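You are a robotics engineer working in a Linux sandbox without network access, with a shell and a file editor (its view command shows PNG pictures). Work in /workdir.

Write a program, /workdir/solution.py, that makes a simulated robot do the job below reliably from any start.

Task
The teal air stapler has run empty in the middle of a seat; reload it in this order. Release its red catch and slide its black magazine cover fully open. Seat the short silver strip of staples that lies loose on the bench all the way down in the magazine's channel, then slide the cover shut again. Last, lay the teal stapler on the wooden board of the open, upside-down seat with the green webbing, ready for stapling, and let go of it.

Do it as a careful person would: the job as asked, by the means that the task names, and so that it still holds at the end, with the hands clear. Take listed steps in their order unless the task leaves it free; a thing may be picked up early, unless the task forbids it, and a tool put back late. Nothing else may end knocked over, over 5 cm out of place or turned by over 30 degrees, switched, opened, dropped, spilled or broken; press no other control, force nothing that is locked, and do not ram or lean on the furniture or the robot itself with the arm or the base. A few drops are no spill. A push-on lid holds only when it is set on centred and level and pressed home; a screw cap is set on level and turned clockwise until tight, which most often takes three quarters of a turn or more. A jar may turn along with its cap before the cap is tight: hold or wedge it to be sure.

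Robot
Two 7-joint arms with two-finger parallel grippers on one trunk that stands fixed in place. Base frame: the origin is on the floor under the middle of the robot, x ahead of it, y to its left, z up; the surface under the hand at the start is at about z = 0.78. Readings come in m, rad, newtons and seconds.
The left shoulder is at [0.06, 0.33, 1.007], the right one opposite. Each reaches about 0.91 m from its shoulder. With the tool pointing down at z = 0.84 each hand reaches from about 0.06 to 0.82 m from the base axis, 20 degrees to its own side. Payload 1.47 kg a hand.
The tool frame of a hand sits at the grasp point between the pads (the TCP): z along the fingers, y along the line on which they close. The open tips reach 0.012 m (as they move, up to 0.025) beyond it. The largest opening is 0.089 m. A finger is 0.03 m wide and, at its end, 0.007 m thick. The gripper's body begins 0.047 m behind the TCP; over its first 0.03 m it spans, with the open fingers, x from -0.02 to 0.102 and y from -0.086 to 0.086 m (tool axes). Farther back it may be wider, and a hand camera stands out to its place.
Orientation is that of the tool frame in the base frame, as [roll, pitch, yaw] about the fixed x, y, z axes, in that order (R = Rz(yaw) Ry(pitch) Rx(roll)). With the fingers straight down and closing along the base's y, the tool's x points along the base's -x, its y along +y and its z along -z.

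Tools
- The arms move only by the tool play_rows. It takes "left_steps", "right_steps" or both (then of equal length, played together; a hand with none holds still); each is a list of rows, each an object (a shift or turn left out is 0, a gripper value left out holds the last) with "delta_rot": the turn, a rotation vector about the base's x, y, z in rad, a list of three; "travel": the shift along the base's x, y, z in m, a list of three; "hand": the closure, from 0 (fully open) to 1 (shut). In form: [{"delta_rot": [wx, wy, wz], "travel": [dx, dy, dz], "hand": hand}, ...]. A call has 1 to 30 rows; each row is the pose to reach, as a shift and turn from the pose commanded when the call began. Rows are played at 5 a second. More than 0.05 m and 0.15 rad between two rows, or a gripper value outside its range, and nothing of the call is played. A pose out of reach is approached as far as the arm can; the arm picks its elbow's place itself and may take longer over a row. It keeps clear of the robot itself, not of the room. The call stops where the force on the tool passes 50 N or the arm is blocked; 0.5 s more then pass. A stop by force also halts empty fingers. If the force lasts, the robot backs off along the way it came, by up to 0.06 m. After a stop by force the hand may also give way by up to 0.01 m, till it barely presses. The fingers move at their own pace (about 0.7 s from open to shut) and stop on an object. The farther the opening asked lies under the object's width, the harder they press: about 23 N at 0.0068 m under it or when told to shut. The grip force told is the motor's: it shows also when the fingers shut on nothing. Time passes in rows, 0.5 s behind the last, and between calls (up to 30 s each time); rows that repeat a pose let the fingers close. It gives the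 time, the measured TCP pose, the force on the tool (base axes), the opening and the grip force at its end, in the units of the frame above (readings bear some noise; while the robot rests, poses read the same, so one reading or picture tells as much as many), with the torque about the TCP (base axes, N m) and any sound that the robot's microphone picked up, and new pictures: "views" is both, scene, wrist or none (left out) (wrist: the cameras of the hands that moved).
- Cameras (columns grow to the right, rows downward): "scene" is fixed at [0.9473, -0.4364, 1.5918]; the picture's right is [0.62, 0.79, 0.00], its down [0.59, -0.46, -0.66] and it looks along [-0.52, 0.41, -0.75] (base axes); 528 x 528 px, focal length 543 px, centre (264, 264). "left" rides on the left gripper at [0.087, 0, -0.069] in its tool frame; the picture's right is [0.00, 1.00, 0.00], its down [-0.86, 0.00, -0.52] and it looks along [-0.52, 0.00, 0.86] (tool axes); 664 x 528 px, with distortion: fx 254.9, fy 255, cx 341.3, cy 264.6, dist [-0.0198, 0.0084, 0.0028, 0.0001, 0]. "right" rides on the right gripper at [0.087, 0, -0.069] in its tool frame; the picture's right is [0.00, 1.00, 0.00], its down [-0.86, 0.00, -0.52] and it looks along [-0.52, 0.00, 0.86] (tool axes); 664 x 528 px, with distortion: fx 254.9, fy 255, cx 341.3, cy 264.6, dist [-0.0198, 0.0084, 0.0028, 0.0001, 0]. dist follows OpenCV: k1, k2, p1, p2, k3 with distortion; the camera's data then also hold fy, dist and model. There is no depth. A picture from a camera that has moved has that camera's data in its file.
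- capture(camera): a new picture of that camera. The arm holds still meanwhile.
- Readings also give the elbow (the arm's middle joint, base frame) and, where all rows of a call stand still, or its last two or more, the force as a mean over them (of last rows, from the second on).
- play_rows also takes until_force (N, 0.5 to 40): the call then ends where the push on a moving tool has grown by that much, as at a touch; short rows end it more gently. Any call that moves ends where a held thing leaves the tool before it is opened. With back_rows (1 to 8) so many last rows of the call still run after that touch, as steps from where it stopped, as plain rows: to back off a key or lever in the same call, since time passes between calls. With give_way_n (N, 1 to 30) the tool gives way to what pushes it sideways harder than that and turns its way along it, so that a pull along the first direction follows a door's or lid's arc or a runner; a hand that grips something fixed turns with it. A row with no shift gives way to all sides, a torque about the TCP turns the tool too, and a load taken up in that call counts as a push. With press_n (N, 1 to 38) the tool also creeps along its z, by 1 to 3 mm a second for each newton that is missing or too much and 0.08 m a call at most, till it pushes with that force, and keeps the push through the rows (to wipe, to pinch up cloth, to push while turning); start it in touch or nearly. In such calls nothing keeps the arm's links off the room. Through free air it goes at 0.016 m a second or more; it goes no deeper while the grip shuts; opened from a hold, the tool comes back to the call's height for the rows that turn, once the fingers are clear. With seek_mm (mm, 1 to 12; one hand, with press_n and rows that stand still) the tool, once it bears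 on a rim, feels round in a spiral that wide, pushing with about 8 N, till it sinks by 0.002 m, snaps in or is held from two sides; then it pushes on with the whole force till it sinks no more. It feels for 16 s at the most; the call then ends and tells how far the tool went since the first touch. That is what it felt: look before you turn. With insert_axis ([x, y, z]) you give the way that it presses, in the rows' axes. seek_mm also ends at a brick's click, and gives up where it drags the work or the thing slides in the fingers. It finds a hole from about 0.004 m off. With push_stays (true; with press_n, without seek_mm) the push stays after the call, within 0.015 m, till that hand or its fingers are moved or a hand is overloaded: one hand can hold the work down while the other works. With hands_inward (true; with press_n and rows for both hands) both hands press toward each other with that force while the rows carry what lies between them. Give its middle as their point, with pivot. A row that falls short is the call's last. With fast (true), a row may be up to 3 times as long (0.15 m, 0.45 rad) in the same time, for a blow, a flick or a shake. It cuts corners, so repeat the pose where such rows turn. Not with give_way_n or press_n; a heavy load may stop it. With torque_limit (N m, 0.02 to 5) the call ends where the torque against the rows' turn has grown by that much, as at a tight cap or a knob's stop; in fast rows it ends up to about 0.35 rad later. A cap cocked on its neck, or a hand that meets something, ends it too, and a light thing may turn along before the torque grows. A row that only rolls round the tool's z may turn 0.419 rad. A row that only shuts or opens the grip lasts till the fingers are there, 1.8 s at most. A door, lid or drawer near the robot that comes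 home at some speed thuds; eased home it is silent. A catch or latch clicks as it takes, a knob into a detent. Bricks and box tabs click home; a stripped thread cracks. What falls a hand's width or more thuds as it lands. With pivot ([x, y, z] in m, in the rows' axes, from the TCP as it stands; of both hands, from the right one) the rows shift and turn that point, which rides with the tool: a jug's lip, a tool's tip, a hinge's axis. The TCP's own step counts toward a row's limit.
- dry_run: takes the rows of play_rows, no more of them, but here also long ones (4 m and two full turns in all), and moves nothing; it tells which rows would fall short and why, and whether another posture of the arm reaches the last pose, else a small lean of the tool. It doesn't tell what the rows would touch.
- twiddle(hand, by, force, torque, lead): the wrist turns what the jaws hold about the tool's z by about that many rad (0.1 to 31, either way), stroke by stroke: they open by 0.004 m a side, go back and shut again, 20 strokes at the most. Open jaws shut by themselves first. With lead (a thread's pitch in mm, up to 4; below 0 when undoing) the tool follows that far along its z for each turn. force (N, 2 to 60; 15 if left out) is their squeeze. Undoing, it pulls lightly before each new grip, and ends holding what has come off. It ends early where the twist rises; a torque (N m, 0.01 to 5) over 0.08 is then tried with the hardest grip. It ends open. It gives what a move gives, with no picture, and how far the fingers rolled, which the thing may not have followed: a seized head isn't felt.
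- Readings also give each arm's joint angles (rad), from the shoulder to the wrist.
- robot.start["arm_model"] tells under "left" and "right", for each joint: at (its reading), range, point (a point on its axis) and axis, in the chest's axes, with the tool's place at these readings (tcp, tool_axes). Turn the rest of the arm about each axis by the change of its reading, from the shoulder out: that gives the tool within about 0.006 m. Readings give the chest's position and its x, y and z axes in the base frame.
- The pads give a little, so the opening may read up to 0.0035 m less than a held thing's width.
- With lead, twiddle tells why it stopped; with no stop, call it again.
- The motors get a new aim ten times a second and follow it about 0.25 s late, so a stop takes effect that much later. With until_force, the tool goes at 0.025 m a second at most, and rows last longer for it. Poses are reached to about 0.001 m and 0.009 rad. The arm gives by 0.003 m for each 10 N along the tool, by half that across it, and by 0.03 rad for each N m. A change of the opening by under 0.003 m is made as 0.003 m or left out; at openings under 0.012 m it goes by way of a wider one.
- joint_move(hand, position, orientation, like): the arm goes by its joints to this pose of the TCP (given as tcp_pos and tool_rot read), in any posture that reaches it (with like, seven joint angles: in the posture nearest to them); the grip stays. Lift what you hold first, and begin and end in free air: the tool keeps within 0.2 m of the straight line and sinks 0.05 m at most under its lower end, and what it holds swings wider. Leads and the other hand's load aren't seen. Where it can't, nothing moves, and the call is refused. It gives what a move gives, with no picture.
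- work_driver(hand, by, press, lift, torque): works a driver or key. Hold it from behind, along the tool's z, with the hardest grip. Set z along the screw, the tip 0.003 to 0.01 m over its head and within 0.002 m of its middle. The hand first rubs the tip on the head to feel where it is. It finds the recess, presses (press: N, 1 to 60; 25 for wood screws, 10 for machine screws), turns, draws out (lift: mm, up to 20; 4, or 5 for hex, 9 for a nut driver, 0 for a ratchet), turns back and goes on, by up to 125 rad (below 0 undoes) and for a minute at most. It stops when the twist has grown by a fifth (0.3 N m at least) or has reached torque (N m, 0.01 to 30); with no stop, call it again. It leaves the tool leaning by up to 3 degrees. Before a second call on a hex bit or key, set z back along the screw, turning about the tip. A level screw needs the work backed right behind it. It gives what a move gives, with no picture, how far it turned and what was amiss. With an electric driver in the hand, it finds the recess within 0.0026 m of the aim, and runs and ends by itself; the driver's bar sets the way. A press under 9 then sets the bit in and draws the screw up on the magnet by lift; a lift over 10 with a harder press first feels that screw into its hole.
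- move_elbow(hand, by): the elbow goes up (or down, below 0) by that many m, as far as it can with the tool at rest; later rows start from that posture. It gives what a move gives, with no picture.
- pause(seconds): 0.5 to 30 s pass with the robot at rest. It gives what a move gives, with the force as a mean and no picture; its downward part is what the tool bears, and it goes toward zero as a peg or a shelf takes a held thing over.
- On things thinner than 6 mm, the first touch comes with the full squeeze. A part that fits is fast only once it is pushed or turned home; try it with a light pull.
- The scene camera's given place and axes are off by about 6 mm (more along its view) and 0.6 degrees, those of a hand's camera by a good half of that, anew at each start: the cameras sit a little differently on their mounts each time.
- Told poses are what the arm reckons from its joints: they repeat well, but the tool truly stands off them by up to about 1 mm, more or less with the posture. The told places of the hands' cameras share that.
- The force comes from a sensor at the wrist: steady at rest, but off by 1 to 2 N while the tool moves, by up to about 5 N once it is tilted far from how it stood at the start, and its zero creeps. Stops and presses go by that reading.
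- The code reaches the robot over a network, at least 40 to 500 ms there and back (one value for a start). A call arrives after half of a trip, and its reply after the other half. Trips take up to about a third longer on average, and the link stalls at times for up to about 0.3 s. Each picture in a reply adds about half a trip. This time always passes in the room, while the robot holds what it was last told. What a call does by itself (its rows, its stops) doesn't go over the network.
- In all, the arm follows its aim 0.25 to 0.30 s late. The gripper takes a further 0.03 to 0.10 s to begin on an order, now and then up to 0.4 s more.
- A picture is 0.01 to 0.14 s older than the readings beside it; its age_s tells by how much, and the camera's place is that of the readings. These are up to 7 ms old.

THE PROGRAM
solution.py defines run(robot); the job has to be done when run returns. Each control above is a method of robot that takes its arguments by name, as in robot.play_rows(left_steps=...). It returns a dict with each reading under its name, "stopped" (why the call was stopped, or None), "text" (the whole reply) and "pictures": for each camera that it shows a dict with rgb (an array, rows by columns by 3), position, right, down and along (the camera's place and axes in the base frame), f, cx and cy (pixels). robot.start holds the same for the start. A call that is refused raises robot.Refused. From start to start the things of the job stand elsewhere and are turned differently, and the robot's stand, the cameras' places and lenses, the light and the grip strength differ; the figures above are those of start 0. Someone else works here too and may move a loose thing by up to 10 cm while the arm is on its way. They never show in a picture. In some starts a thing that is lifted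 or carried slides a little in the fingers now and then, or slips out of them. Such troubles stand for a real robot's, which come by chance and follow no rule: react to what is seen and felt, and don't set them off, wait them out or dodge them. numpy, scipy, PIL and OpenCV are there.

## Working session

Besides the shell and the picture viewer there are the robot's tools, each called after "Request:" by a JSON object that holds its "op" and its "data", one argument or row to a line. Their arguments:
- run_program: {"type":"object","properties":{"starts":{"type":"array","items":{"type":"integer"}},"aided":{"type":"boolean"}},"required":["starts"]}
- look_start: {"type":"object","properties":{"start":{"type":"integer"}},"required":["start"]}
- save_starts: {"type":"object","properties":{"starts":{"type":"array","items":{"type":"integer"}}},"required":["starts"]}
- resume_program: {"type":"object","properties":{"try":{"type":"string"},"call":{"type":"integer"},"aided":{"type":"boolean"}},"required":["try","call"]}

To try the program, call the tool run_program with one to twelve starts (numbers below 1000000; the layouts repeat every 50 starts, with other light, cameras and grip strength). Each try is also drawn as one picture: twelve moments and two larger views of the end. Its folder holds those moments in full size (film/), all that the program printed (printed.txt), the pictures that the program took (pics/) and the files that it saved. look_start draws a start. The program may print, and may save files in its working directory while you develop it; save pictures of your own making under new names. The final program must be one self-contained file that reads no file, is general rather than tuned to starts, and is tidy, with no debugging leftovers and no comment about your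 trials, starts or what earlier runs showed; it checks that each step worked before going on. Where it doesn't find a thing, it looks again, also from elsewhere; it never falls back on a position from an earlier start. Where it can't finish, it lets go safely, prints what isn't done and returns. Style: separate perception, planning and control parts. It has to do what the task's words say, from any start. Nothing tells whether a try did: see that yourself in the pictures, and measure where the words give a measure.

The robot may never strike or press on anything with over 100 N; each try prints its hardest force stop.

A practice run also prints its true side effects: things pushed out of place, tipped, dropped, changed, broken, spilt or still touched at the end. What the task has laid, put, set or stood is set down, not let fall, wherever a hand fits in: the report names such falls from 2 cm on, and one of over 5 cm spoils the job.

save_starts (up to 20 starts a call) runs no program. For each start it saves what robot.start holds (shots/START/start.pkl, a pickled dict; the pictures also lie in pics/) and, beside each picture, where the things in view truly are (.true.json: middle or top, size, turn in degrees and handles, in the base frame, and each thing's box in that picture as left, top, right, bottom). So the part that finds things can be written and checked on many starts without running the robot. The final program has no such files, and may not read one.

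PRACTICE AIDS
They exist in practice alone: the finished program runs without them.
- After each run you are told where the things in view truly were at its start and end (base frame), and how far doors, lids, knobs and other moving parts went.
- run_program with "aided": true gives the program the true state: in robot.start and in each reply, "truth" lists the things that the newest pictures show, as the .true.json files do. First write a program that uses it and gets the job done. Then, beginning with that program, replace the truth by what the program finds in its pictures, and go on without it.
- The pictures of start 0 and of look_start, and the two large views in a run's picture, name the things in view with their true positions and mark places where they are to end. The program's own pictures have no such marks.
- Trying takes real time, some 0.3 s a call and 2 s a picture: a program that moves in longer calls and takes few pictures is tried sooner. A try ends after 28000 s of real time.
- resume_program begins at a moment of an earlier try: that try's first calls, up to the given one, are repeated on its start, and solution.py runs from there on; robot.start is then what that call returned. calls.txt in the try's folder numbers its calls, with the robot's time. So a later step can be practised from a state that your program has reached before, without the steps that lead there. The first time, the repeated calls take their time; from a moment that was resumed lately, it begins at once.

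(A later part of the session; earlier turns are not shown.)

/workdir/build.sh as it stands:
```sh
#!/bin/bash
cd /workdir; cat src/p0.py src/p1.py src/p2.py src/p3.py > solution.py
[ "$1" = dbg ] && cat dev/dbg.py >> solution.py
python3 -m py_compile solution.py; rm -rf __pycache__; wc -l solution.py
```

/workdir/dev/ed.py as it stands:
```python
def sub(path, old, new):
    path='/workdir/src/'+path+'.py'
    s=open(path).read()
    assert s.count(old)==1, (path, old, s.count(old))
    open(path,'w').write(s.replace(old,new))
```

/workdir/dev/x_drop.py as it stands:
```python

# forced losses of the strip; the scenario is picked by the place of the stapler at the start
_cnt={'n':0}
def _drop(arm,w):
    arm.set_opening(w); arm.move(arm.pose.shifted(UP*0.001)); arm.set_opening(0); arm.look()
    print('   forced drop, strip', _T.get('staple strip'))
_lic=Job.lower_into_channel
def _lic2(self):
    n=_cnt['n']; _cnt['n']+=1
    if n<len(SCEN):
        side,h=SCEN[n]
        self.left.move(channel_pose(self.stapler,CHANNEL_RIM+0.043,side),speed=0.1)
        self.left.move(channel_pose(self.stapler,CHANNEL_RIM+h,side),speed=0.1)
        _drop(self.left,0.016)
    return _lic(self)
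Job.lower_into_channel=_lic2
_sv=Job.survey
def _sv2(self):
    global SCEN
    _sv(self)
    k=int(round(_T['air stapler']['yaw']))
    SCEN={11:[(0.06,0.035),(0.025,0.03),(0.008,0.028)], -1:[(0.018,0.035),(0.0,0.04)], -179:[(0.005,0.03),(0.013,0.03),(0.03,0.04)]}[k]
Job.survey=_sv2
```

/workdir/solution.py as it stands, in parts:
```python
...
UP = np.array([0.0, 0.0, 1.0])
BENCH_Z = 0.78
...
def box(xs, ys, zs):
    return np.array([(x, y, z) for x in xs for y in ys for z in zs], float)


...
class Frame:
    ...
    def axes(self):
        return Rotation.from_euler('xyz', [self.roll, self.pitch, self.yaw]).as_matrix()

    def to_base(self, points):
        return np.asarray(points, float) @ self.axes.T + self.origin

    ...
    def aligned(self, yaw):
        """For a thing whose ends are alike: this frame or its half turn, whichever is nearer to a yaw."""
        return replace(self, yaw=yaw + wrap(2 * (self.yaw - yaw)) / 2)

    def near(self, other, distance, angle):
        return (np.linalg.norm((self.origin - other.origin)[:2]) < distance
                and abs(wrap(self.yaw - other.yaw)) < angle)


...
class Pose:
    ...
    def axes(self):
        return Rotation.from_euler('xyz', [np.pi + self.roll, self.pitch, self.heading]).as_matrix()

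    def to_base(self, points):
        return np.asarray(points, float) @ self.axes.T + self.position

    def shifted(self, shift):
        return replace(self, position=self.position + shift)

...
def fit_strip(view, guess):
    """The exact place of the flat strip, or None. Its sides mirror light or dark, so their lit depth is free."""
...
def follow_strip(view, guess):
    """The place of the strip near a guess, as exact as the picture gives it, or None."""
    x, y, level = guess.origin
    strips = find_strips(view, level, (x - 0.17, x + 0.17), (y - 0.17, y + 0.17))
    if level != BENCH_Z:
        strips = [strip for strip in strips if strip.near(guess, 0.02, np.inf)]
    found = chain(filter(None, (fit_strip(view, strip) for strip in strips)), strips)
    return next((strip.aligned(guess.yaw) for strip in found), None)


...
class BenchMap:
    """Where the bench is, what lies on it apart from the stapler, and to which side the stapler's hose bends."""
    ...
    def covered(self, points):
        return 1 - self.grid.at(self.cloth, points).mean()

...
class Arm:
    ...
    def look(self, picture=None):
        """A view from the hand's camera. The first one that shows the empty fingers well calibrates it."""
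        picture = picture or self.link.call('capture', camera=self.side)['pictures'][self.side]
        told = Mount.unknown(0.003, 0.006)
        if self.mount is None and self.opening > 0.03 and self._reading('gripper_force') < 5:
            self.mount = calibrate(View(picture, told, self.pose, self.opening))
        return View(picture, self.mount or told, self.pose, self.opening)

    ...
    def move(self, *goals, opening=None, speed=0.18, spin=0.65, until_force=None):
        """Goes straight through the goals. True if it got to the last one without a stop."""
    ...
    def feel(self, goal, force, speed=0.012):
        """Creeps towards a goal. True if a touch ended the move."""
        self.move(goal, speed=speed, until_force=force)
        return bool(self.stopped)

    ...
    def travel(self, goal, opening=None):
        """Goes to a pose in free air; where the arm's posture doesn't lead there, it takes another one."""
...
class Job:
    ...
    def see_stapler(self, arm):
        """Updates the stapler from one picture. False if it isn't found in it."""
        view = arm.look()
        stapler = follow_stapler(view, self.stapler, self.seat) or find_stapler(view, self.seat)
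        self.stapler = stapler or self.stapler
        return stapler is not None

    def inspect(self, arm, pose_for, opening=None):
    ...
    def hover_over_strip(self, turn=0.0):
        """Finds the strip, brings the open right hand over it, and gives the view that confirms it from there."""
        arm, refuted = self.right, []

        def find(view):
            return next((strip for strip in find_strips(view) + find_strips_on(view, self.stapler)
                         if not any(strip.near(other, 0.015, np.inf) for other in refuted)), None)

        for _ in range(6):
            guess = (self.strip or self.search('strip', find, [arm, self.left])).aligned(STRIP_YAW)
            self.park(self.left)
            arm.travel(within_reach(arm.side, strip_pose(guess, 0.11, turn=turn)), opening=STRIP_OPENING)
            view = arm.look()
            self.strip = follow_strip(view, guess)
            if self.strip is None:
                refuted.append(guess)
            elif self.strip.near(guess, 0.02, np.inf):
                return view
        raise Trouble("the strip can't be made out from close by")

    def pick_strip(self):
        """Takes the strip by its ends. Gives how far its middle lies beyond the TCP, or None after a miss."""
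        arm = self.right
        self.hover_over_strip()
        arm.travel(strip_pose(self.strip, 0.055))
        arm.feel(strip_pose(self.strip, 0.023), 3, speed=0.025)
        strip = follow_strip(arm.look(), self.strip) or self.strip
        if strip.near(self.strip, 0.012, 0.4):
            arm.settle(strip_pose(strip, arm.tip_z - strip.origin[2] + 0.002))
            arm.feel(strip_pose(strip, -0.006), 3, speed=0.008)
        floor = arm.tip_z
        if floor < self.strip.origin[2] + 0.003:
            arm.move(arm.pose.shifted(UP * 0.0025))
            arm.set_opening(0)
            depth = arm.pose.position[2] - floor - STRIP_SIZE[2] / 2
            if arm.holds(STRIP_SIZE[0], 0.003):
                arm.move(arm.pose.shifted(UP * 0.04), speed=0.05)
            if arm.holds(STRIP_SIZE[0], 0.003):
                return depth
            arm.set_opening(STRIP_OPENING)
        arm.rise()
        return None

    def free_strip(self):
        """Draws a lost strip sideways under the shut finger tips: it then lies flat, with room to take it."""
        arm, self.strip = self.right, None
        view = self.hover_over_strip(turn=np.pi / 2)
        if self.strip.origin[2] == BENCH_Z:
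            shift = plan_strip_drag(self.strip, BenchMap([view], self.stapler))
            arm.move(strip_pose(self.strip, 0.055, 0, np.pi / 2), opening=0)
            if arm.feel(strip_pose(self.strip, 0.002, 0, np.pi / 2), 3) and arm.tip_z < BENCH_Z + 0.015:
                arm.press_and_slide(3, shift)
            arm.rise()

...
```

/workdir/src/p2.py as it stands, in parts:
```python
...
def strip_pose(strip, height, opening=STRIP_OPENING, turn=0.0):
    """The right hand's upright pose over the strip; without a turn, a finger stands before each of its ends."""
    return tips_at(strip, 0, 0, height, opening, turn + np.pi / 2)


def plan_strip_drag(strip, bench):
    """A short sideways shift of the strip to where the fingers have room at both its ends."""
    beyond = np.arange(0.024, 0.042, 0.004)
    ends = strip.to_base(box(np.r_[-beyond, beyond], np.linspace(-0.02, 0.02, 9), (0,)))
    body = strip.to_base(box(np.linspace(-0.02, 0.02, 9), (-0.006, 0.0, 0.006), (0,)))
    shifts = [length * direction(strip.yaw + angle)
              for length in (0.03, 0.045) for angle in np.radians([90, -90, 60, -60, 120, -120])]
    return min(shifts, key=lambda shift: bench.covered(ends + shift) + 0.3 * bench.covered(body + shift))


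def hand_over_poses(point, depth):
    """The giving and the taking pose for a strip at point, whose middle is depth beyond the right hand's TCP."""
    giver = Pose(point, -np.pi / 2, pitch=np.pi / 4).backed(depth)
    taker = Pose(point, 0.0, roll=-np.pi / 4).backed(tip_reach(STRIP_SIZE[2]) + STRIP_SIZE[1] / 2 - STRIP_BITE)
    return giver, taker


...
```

```bash
cd /workdir/dev && python3 - <<'EOF'
from ed import sub
sub('p1','''    """The place of the strip near a guess, as exact as the picture gives it, or None."""''','''    """The strip at a guess or else, if that is on the bench, somewhere around it; None if there is none."""''')
sub('p1','''    if level != BENCH_Z:
        strips = [strip for strip in strips if strip.near(guess, 0.02, np.inf)]
    found = chain(filter(None, (fit_strip(view, strip) for strip in strips)), strips)
    return next((strip.aligned(guess.yaw) for strip in found), None)
''','''    found = [strip for strip in strips if strip.near(guess, 0.02)] + (strips if level == BENCH_Z else [])
    return found[0].aligned(guess.yaw) if found else None
''')
sub('p0','''    def near(self, other, distance, angle):''','''    def near(self, other, distance, angle=np.inf):''')
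sub('p3','''strip.near(other, 0.015, np.inf)''','''strip.near(other, 0.015)''')
sub('p3','''self.strip.near(guess, 0.02, np.inf)''','''self.strip.near(guess, 0.02)''')
sub('p3','''        strip = follow_strip(arm.look(), self.strip) or self.strip
        if strip.near(self.strip, 0.012, 0.4):
''','''        view = arm.look()
        strip = follow_strip(view, self.strip) or self.strip
        strip = fit_strip(view, strip) or strip
        if strip.near(self.strip, 0.012, 0.4):
''')
sub('p3','''            shift = plan_strip_drag(self.strip, BenchMap([view], self.stapler))
            arm.move(strip_pose(self.strip, 0.055, 0, np.pi / 2), opening=0)
            if arm.feel(strip_pose(self.strip, 0.002, 0, np.pi / 2), 3) and arm.tip_z < BENCH_Z + 0.015:
''','''            on_strip, shift = plan_strip_drag(self.strip, BenchMap([view], self.stapler))
            arm.travel(on_strip.shifted(UP * 0.053), opening=0)
            if arm.feel(on_strip, 3) and arm.tip_z < BENCH_Z + 0.015:
''')
s=open('/workdir/src/p2.py').read()
a=s.index('def plan_strip_drag('); b=s.index('def hand_over_poses(')
s=s[:a]+'''def plan_strip_drag(strip, bench):
    """A pose with the edge of the shut finger tips on the strip, and a shift from there to the freer side."""
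    ground = box(np.linspace(-0.04, 0.04, 17), np.linspace(0.01, 0.05, 9), (0,))
    side = min((1, -1), key=lambda each: bench.covered(strip.to_base(ground * (1, each, 1))))
    across = side * strip.axes[:, 1]
    return strip_pose(strip, 0.002, 0).shifted(0.013 * across), 0.03 * across


'''+s[b:]
open('/workdir/src/p2.py','w').write(s)
EOF
cd ..; ./build.sh dbg; cat dev/x_drop.py >> solution.py
```

```text
1484 solution.py
```

Request:
{"op": "run_program", "data": {
  "starts": [3,6],
  "aided": true
}}

```text
start 3: the program ran to its end; ended at 716 s after 376 calls; force stops 0; side effects: none; picture: runs/028_start3/film.png
truly, at the start (base frame, m): magazine cover middle [0.62, -0.077, 0.813], slid to 0.0 (shut 0.0, open 0.095); staple strip middle [0.71, -0.34, 0.783], turned -28.0 degrees; teal stapler magazine top [0.568, -0.087, 0.797], turned 11.0 degrees; air stapler middle [0.639, -0.125, 0.803], turned 11.0 degrees; board of the open seat top [0.624, 0.308, 0.85], turned -121.0 degrees; loose thread middle [0.519, 0.045, 0.781]; loose thread middle [0.628, 0.0, 0.781]; seat cover edge middle [0.619, 0.31, 0.841], its own corners [[0.555, 0.628, 0.882], [0.301, 0.213, 0.882], [0.69, 0.012, 0.885], [0.919, 0.388, 0.886]], 36% lying open; stapler trigger middle [0.587, -0.119, 0.803], turned to -0.0 degrees (shut 0.0, open 17.0); open seat middle [0.622, 0.305, 0.817], turned -121.0 degrees; seat wadding middle [0.429, 0.421, 0.841], its own corners [[0.505, 0.57, 0.852], [0.331, 0.3, 0.854], [0.331, 0.243, 0.829], [0.543, 0.589, 0.829]], 86% lying open; teal stapler catch middle [0.7, -0.086, 0.816], slid to -0.0 (shut 0.0, open 0.01)
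truly, at the end (base frame, m): magazine cover middle [0.802, 0.264, 0.883], slid to 0.0 (shut 0.0, open 0.095); teal stapler magazine top [0.829, 0.31, 0.867], turned -120.0 degrees; air stapler middle [0.753, 0.281, 0.873], turned -120.0 degrees; board of the open seat top [0.624, 0.308, 0.85], turned -121.0 degrees; seat wadding middle [0.429, 0.421, 0.841], its own corners [[0.505, 0.57, 0.852], [0.331, 0.3, 0.854], [0.331, 0.243, 0.829], [0.543, 0.589, 0.829]], 86% lying open; seat cover edge middle [0.621, 0.313, 0.84], its own corners [[0.555, 0.628, 0.882], [0.299, 0.214, 0.881], [0.692, 0.017, 0.885], [0.919, 0.388, 0.886]], 38% lying open; open seat middle [0.622, 0.305, 0.817], turned -121.0 degrees; teal stapler catch middle [0.735, 0.215, 0.886], slid to 0.01 (shut 0.0, open 0.01); stapler trigger middle [0.792, 0.317, 0.873], turned to -0.0 degrees (shut 0.0, open 17.0)
truly, parts that move: magazine cover slides from 0 (shut) to 95 (open) mm: 0 at the start, 0 to 95 on the way, 0 at the end; stapler trigger turns from 0 (shut) to 17 (open) degrees: -0 at the start, -0 to -0 on the way, -0 at the end; teal stapler catch slides from 0 (shut) to 10 (open) mm: -0 at the start, -0 to 10 on the way, 10 at the end
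Done: find the things.
Done: put the stapler where both hands reach it.
Done: release the catch.
Done: open the cover.
   forced drop, strip {'name': 'staple strip', 'centre': [0.602, -0.132, 0.783], 'size': [0.04, 0.012, 0.006], 'yaw': -40.0, 'tilt': 0, 'foot_top_z': [0.78, 0.786]}
The strip is not in the channel yet; looking for it again.
   forced drop, strip {'name': 'staple strip', 'centre': [0.555, -0.125, 0.786], 'size': [0.04, 0.012, 0.006], 'yaw': -92.0, 'tilt': 90, 'foot_top_z': [0.78, 0.792]}
The strip is not in the channel yet; looking for it again.
The strip is not in the channel yet; looking for it again.
   forced drop, strip {'name': 'staple strip', 'centre': [0.528, -0.127, 0.811], 'size': [0.04, 0.012, 0.006], 'yaw': 88.0, 'tilt': 146, 'foot_top_z': [0.805, 0.817]}
The strip is not in the channel yet; looking for it again.
The strip is not in the channel yet; looking for it again.
The strip is not in the channel yet; looking for it again.
Done: seat the strip.
Done: shut the cover.
Done: lay the stapler on the board.

start 6: the program ran to its end; ended at 386 s after 207 calls; force stops 0; side effects: none; picture: runs/028_start6/film.png
truly, at the start (base frame, m): magazine cover middle [0.599, -0.11, 0.813], slid to 0.0 (shut 0.0, open 0.095); staple strip middle [0.66, -0.34, 0.783], turned -28.0 degrees; teal stapler magazine top [0.546, -0.108, 0.797], turned -1.0 degrees; air stapler middle [0.607, -0.161, 0.803], turned -1.0 degrees; board of the open seat top [0.574, 0.308, 0.85], turned -121.0 degrees; loose thread middle [0.469, 0.045, 0.781]; stapler trigger middle [0.558, -0.144, 0.803], turned to -0.0 degrees (shut 0.0, open 17.0); seat cover edge middle [0.569, 0.31, 0.841], its own corners [[0.505, 0.628, 0.882], [0.251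, 0.213, 0.882], [0.64, 0.012, 0.885], [0.869, 0.388, 0.886]], 36% lying open; loose thread middle [0.578, 0.0, 0.781]; open seat middle [0.572, 0.305, 0.817], turned -121.0 degrees; air hose middle [0.473, -0.27, 0.694]; teal stapler catch middle [0.674, -0.135, 0.816], slid to -0.0 (shut 0.0, open 0.01); seat wadding middle [0.379, 0.421, 0.841], its own corners [[0.455, 0.57, 0.852], [0.281, 0.3, 0.854], [0.281, 0.243, 0.829], [0.493, 0.589, 0.829]], 86% lying open; loose thread middle [0.789, -0.247, 0.781]
truly, at the end (base frame, m): magazine cover middle [0.751, 0.262, 0.883], slid to 0.0 (shut 0.0, open 0.095); teal stapler magazine top [0.778, 0.308, 0.867], turned -121.0 degrees; air stapler middle [0.702, 0.28, 0.873], turned -121.0 degrees; board of the open seat top [0.574, 0.308, 0.85], turned -121.0 degrees; seat wadding middle [0.379, 0.421, 0.841], its own corners [[0.455, 0.57, 0.852], [0.281, 0.3, 0.854], [0.281, 0.243, 0.829], [0.493, 0.589, 0.829]], 86% lying open; seat cover edge middle [0.571, 0.313, 0.84], its own corners [[0.505, 0.628, 0.882], [0.249, 0.214, 0.881], [0.642, 0.016, 0.885], [0.869, 0.388, 0.886]], 38% lying open; open seat middle [0.572, 0.305, 0.817], turned -121.0 degrees; teal stapler catch middle [0.683, 0.214, 0.886], slid to 0.01 (shut 0.0, open 0.01); stapler trigger middle [0.741, 0.315, 0.873], turned to -0.0 degrees (shut 0.0, open 17.0)
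truly, parts that move: magazine cover slides from 0 (shut) to 95 (open) mm: 0 at the start, 0 to 95 on the way, 0 at the end; stapler trigger turns from 0 (shut) to 17 (open) degrees: -0 at the start, -0 to -0 on the way, -0 at the end; teal stapler catch slides from 0 (shut) to 10 (open) mm: -0 at the start, -0 to 10 on the way, 10 at the end
Done: find the things.
Done: put the stapler where both hands reach it.
Done: release the catch.
Done: open the cover.
   forced drop, strip {'name': 'staple strip', 'centre': [0.52, -0.123, 0.786], 'size': [0.04, 0.012, 0.006], 'yaw': -93.0, 'tilt': 90, 'foot_top_z': [0.78, 0.792]}
The strip is not in the channel yet; looking for it again.
The strip is not in the channel yet; looking for it again.
   forced drop, strip {'name': 'staple strip', 'centre': [0.503, -0.125, 0.803], 'size': [0.04, 0.012, 0.006], 'yaw': 88.0, 'tilt': 90, 'foot_top_z': [0.797, 0.809]}
Done: seat the strip.
Done: shut the cover.
Done: lay the stapler on the board.
```

```bash
cd /workdir && for s in 3 6; do python3 dev/tr.py 028_start$s 150 650 | grep -E "free_strip.*(TOUCH)|put_strip.*TOUCH|in_channel|fit_strip|pick_strip.*TOUCH|hand_over play l.*g2|lower_into.*TOUCH|seated.*TOUCH" | cut -c1-165; done
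```

```text
      strip_in_channel (None, {'name': 'staple strip', 'centre': [0.602, -0.132, 0.783], 'size': [0.04, 0.012, 0.006], 'yaw': -40.0, 'tilt': 0, 'foot_top_z': [0.78, 
 182.7 free_strip play r [0.6083, -0.1202, 0.8102] h-129 w0.0 g23 F [0.4, 0.0, 0.5] TOUCH
      fit_strip (([0.6106, -0.1202, 0.78], -219.9), ([0.61, -0.121, 0.783], -40.0))
 200.7 pick_strip play r [0.6106, -0.1203, 0.8026] h-130 w54.0 g0 F [0.4, -0.4, 0.5] TOUCH
 221.3 hand_over play l [0.617, -0.1379, 0.8477] h0 w6.0 g26 F [-0.1, 0.1, 0.0]
      strip_in_channel (None, {'name': 'staple strip', 'centre': [0.555, -0.125, 0.786], 'size': [0.04, 0.012, 0.006], 'yaw': -92.0, 'tilt': 90, 'foot_top_z': [0.78,
 265.6 free_strip play r [0.5672, -0.1292, 0.8158] h-2 w0.0 g23 F [0.0, -0.2, 0.8] TOUCH
      fit_strip (([0.5823, -0.127, 0.78], -92.5), ([0.586, -0.126, 0.786], -92.0))
 284.3 pick_strip play r [0.5822, -0.1271, 0.8019] h-2 w54.4 g1 F [0.4, 0.1, 0.5] TOUCH
 303.9 hand_over play l [0.6174, -0.1386, 0.8475] h0 w0.0 g22 F [0.0, 0.7, 0.3]
 318.3 put_strip_back play r [0.6167, -0.1547, 0.8043] h-90 w40.0 g28 F [0.2, -0.2, 0.4] TOUCH
 336.6 free_strip play r [0.6123, -0.17, 0.8158] h-90 w0.0 g23 F [0.3, -0.2, 0.1] TOUCH
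      fit_strip (([0.6177, -0.1799, 0.78], -181.4), ([0.618, -0.18, 0.783], 178.0))
 356.9 pick_strip play r [0.6173, -0.18, 0.8021] h-91 w54.4 g0 F [0.1, 0.1, 0.5] TOUCH
 375.1 hand_over play l [0.6177, -0.1381, 0.8477] h0 w6.0 g27 F [-0.1, -0.4, 0.3]
      strip_in_channel ((-0.056999999999999953), {'name': 'staple strip', 'centre': [0.528, -0.127, 0.811], 'size': [0.04, 0.012, 0.006], 'yaw': 88.0, 'tilt': 146, '
 398.4 strip_is_seated play l [0.5284, -0.127, 0.8409] h-92 w0.0 g23 F [-0.7, 0.6, 1.4] TOUCH
      fit_strip (([0.5274, -0.1268, 0.809], -90.7), ([0.528, -0.127, 0.811], 88.0))
 428.9 pick_strip play r [0.5276, -0.1267, 0.8315] h-1 w54.0 g0 F [0.2, -0.4, 0.5] TOUCH
 449.1 hand_over play l [0.6174, -0.1378, 0.848] h-0 w7.9 g27 F [0.0, -0.5, 0.4]
 481.1 free_strip play r [0.6159, -0.1765, 0.8101] h-94 w0.0 g22 F [0.3, -0.4, 0.8] TOUCH
      fit_strip (None, ([0.614, -0.183, 0.786], -4.0))
 498.9 pick_strip play r [0.6148, -0.1773, 0.8021] h-94 w54.0 g0 F [0.1, -0.4, 0.8] TOUCH
 517.8 hand_over play l [0.6171, -0.1385, 0.8479] h0 w0.0 g22 F [0.2, -0.1, -0.1]
 532.2 put_strip_back play r [0.6174, -0.1557, 0.8044] h-90 w40.0 g28 F [0.2, -0.2, 0.8] TOUCH
 552.4 free_strip play r [0.6129, -0.1752, 0.8159] h-90 w0.0 g16 F [0.4, -0.4, 0.7] TOUCH
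      fit_strip (([0.617, -0.1702, 0.78], -179.8), ([0.617, -0.17, 0.783], 0.0))
 570.5 pick_strip play r [0.6173, -0.1696, 0.802] h-90 w54.4 g0 F [0.5, -0.2, 0.8] TOUCH
 588.5 hand_over play l [0.6165, -0.1385, 0.8476] h-0 w6.0 g27 F [0.2, -1.3, -0.1]
      strip_in_channel ((-0.05649999999999995), {'name': 'staple strip', 'centre': [0.53, -0.127, 0.803], 'size': [0.04, 0.012, 0.006], 'yaw': -92.0, 'tilt': 90, 'fo
 616.0 strip_is_seated play l [0.5288, -0.1267, 0.8338] h-92 w0.0 g23 F [-0.1, 0.0, 0.8] TOUCH
      strip_in_channel (None, {'name': 'staple strip', 'centre': [0.52, -0.123, 0.786], 'size': [0.04, 0.012, 0.006], 'yaw': -93.0, 'tilt': 90, 'foot_top_z': [0.78, 
 189.0 free_strip play r [0.5323, -0.1285, 0.8162] h-3 w0.0 g22 F [-0.4, -0.3, 0.1] TOUCH
 200.0 pick_strip play r [0.5257, -0.1247, 0.8318] h-2 w54.4 g0 F [-0.9, -0.1, 1.7] TOUCH
      fit_strip (([0.5267, -0.1243, 0.78], -91.7), ([0.527, -0.123, 0.783], -92.0))
 203.9 pick_strip play r [0.527, -0.1239, 0.8319] h-2 w54.0 g0 F [-0.5, -0.5, 0.5] TOUCH
 225.8 free_strip play r [0.5409, -0.1245, 0.8104] h0 w0.0 g23 F [-0.3, -0.2, 0.1] TOUCH
      fit_strip (([0.5376, -0.1236, 0.78], -92.8), ([0.538, -0.123, 0.783], -92.0))
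 243.4 pick_strip play r [0.5368, -0.1242, 0.8023] h-3 w54.4 g0 F [-0.2, -0.3, 0.2] TOUCH
 264.6 hand_over play l [0.5876, -0.1608, 0.8481] h-0 w6.1 g27 F [0.1, -0.8, 0.9]
      strip_in_channel ((-0.058499999999999955), {'name': 'staple strip', 'centre': [0.503, -0.125, 0.803], 'size': [0.04, 0.012, 0.006], 'yaw': 88.0, 'tilt': 90, 'f
```

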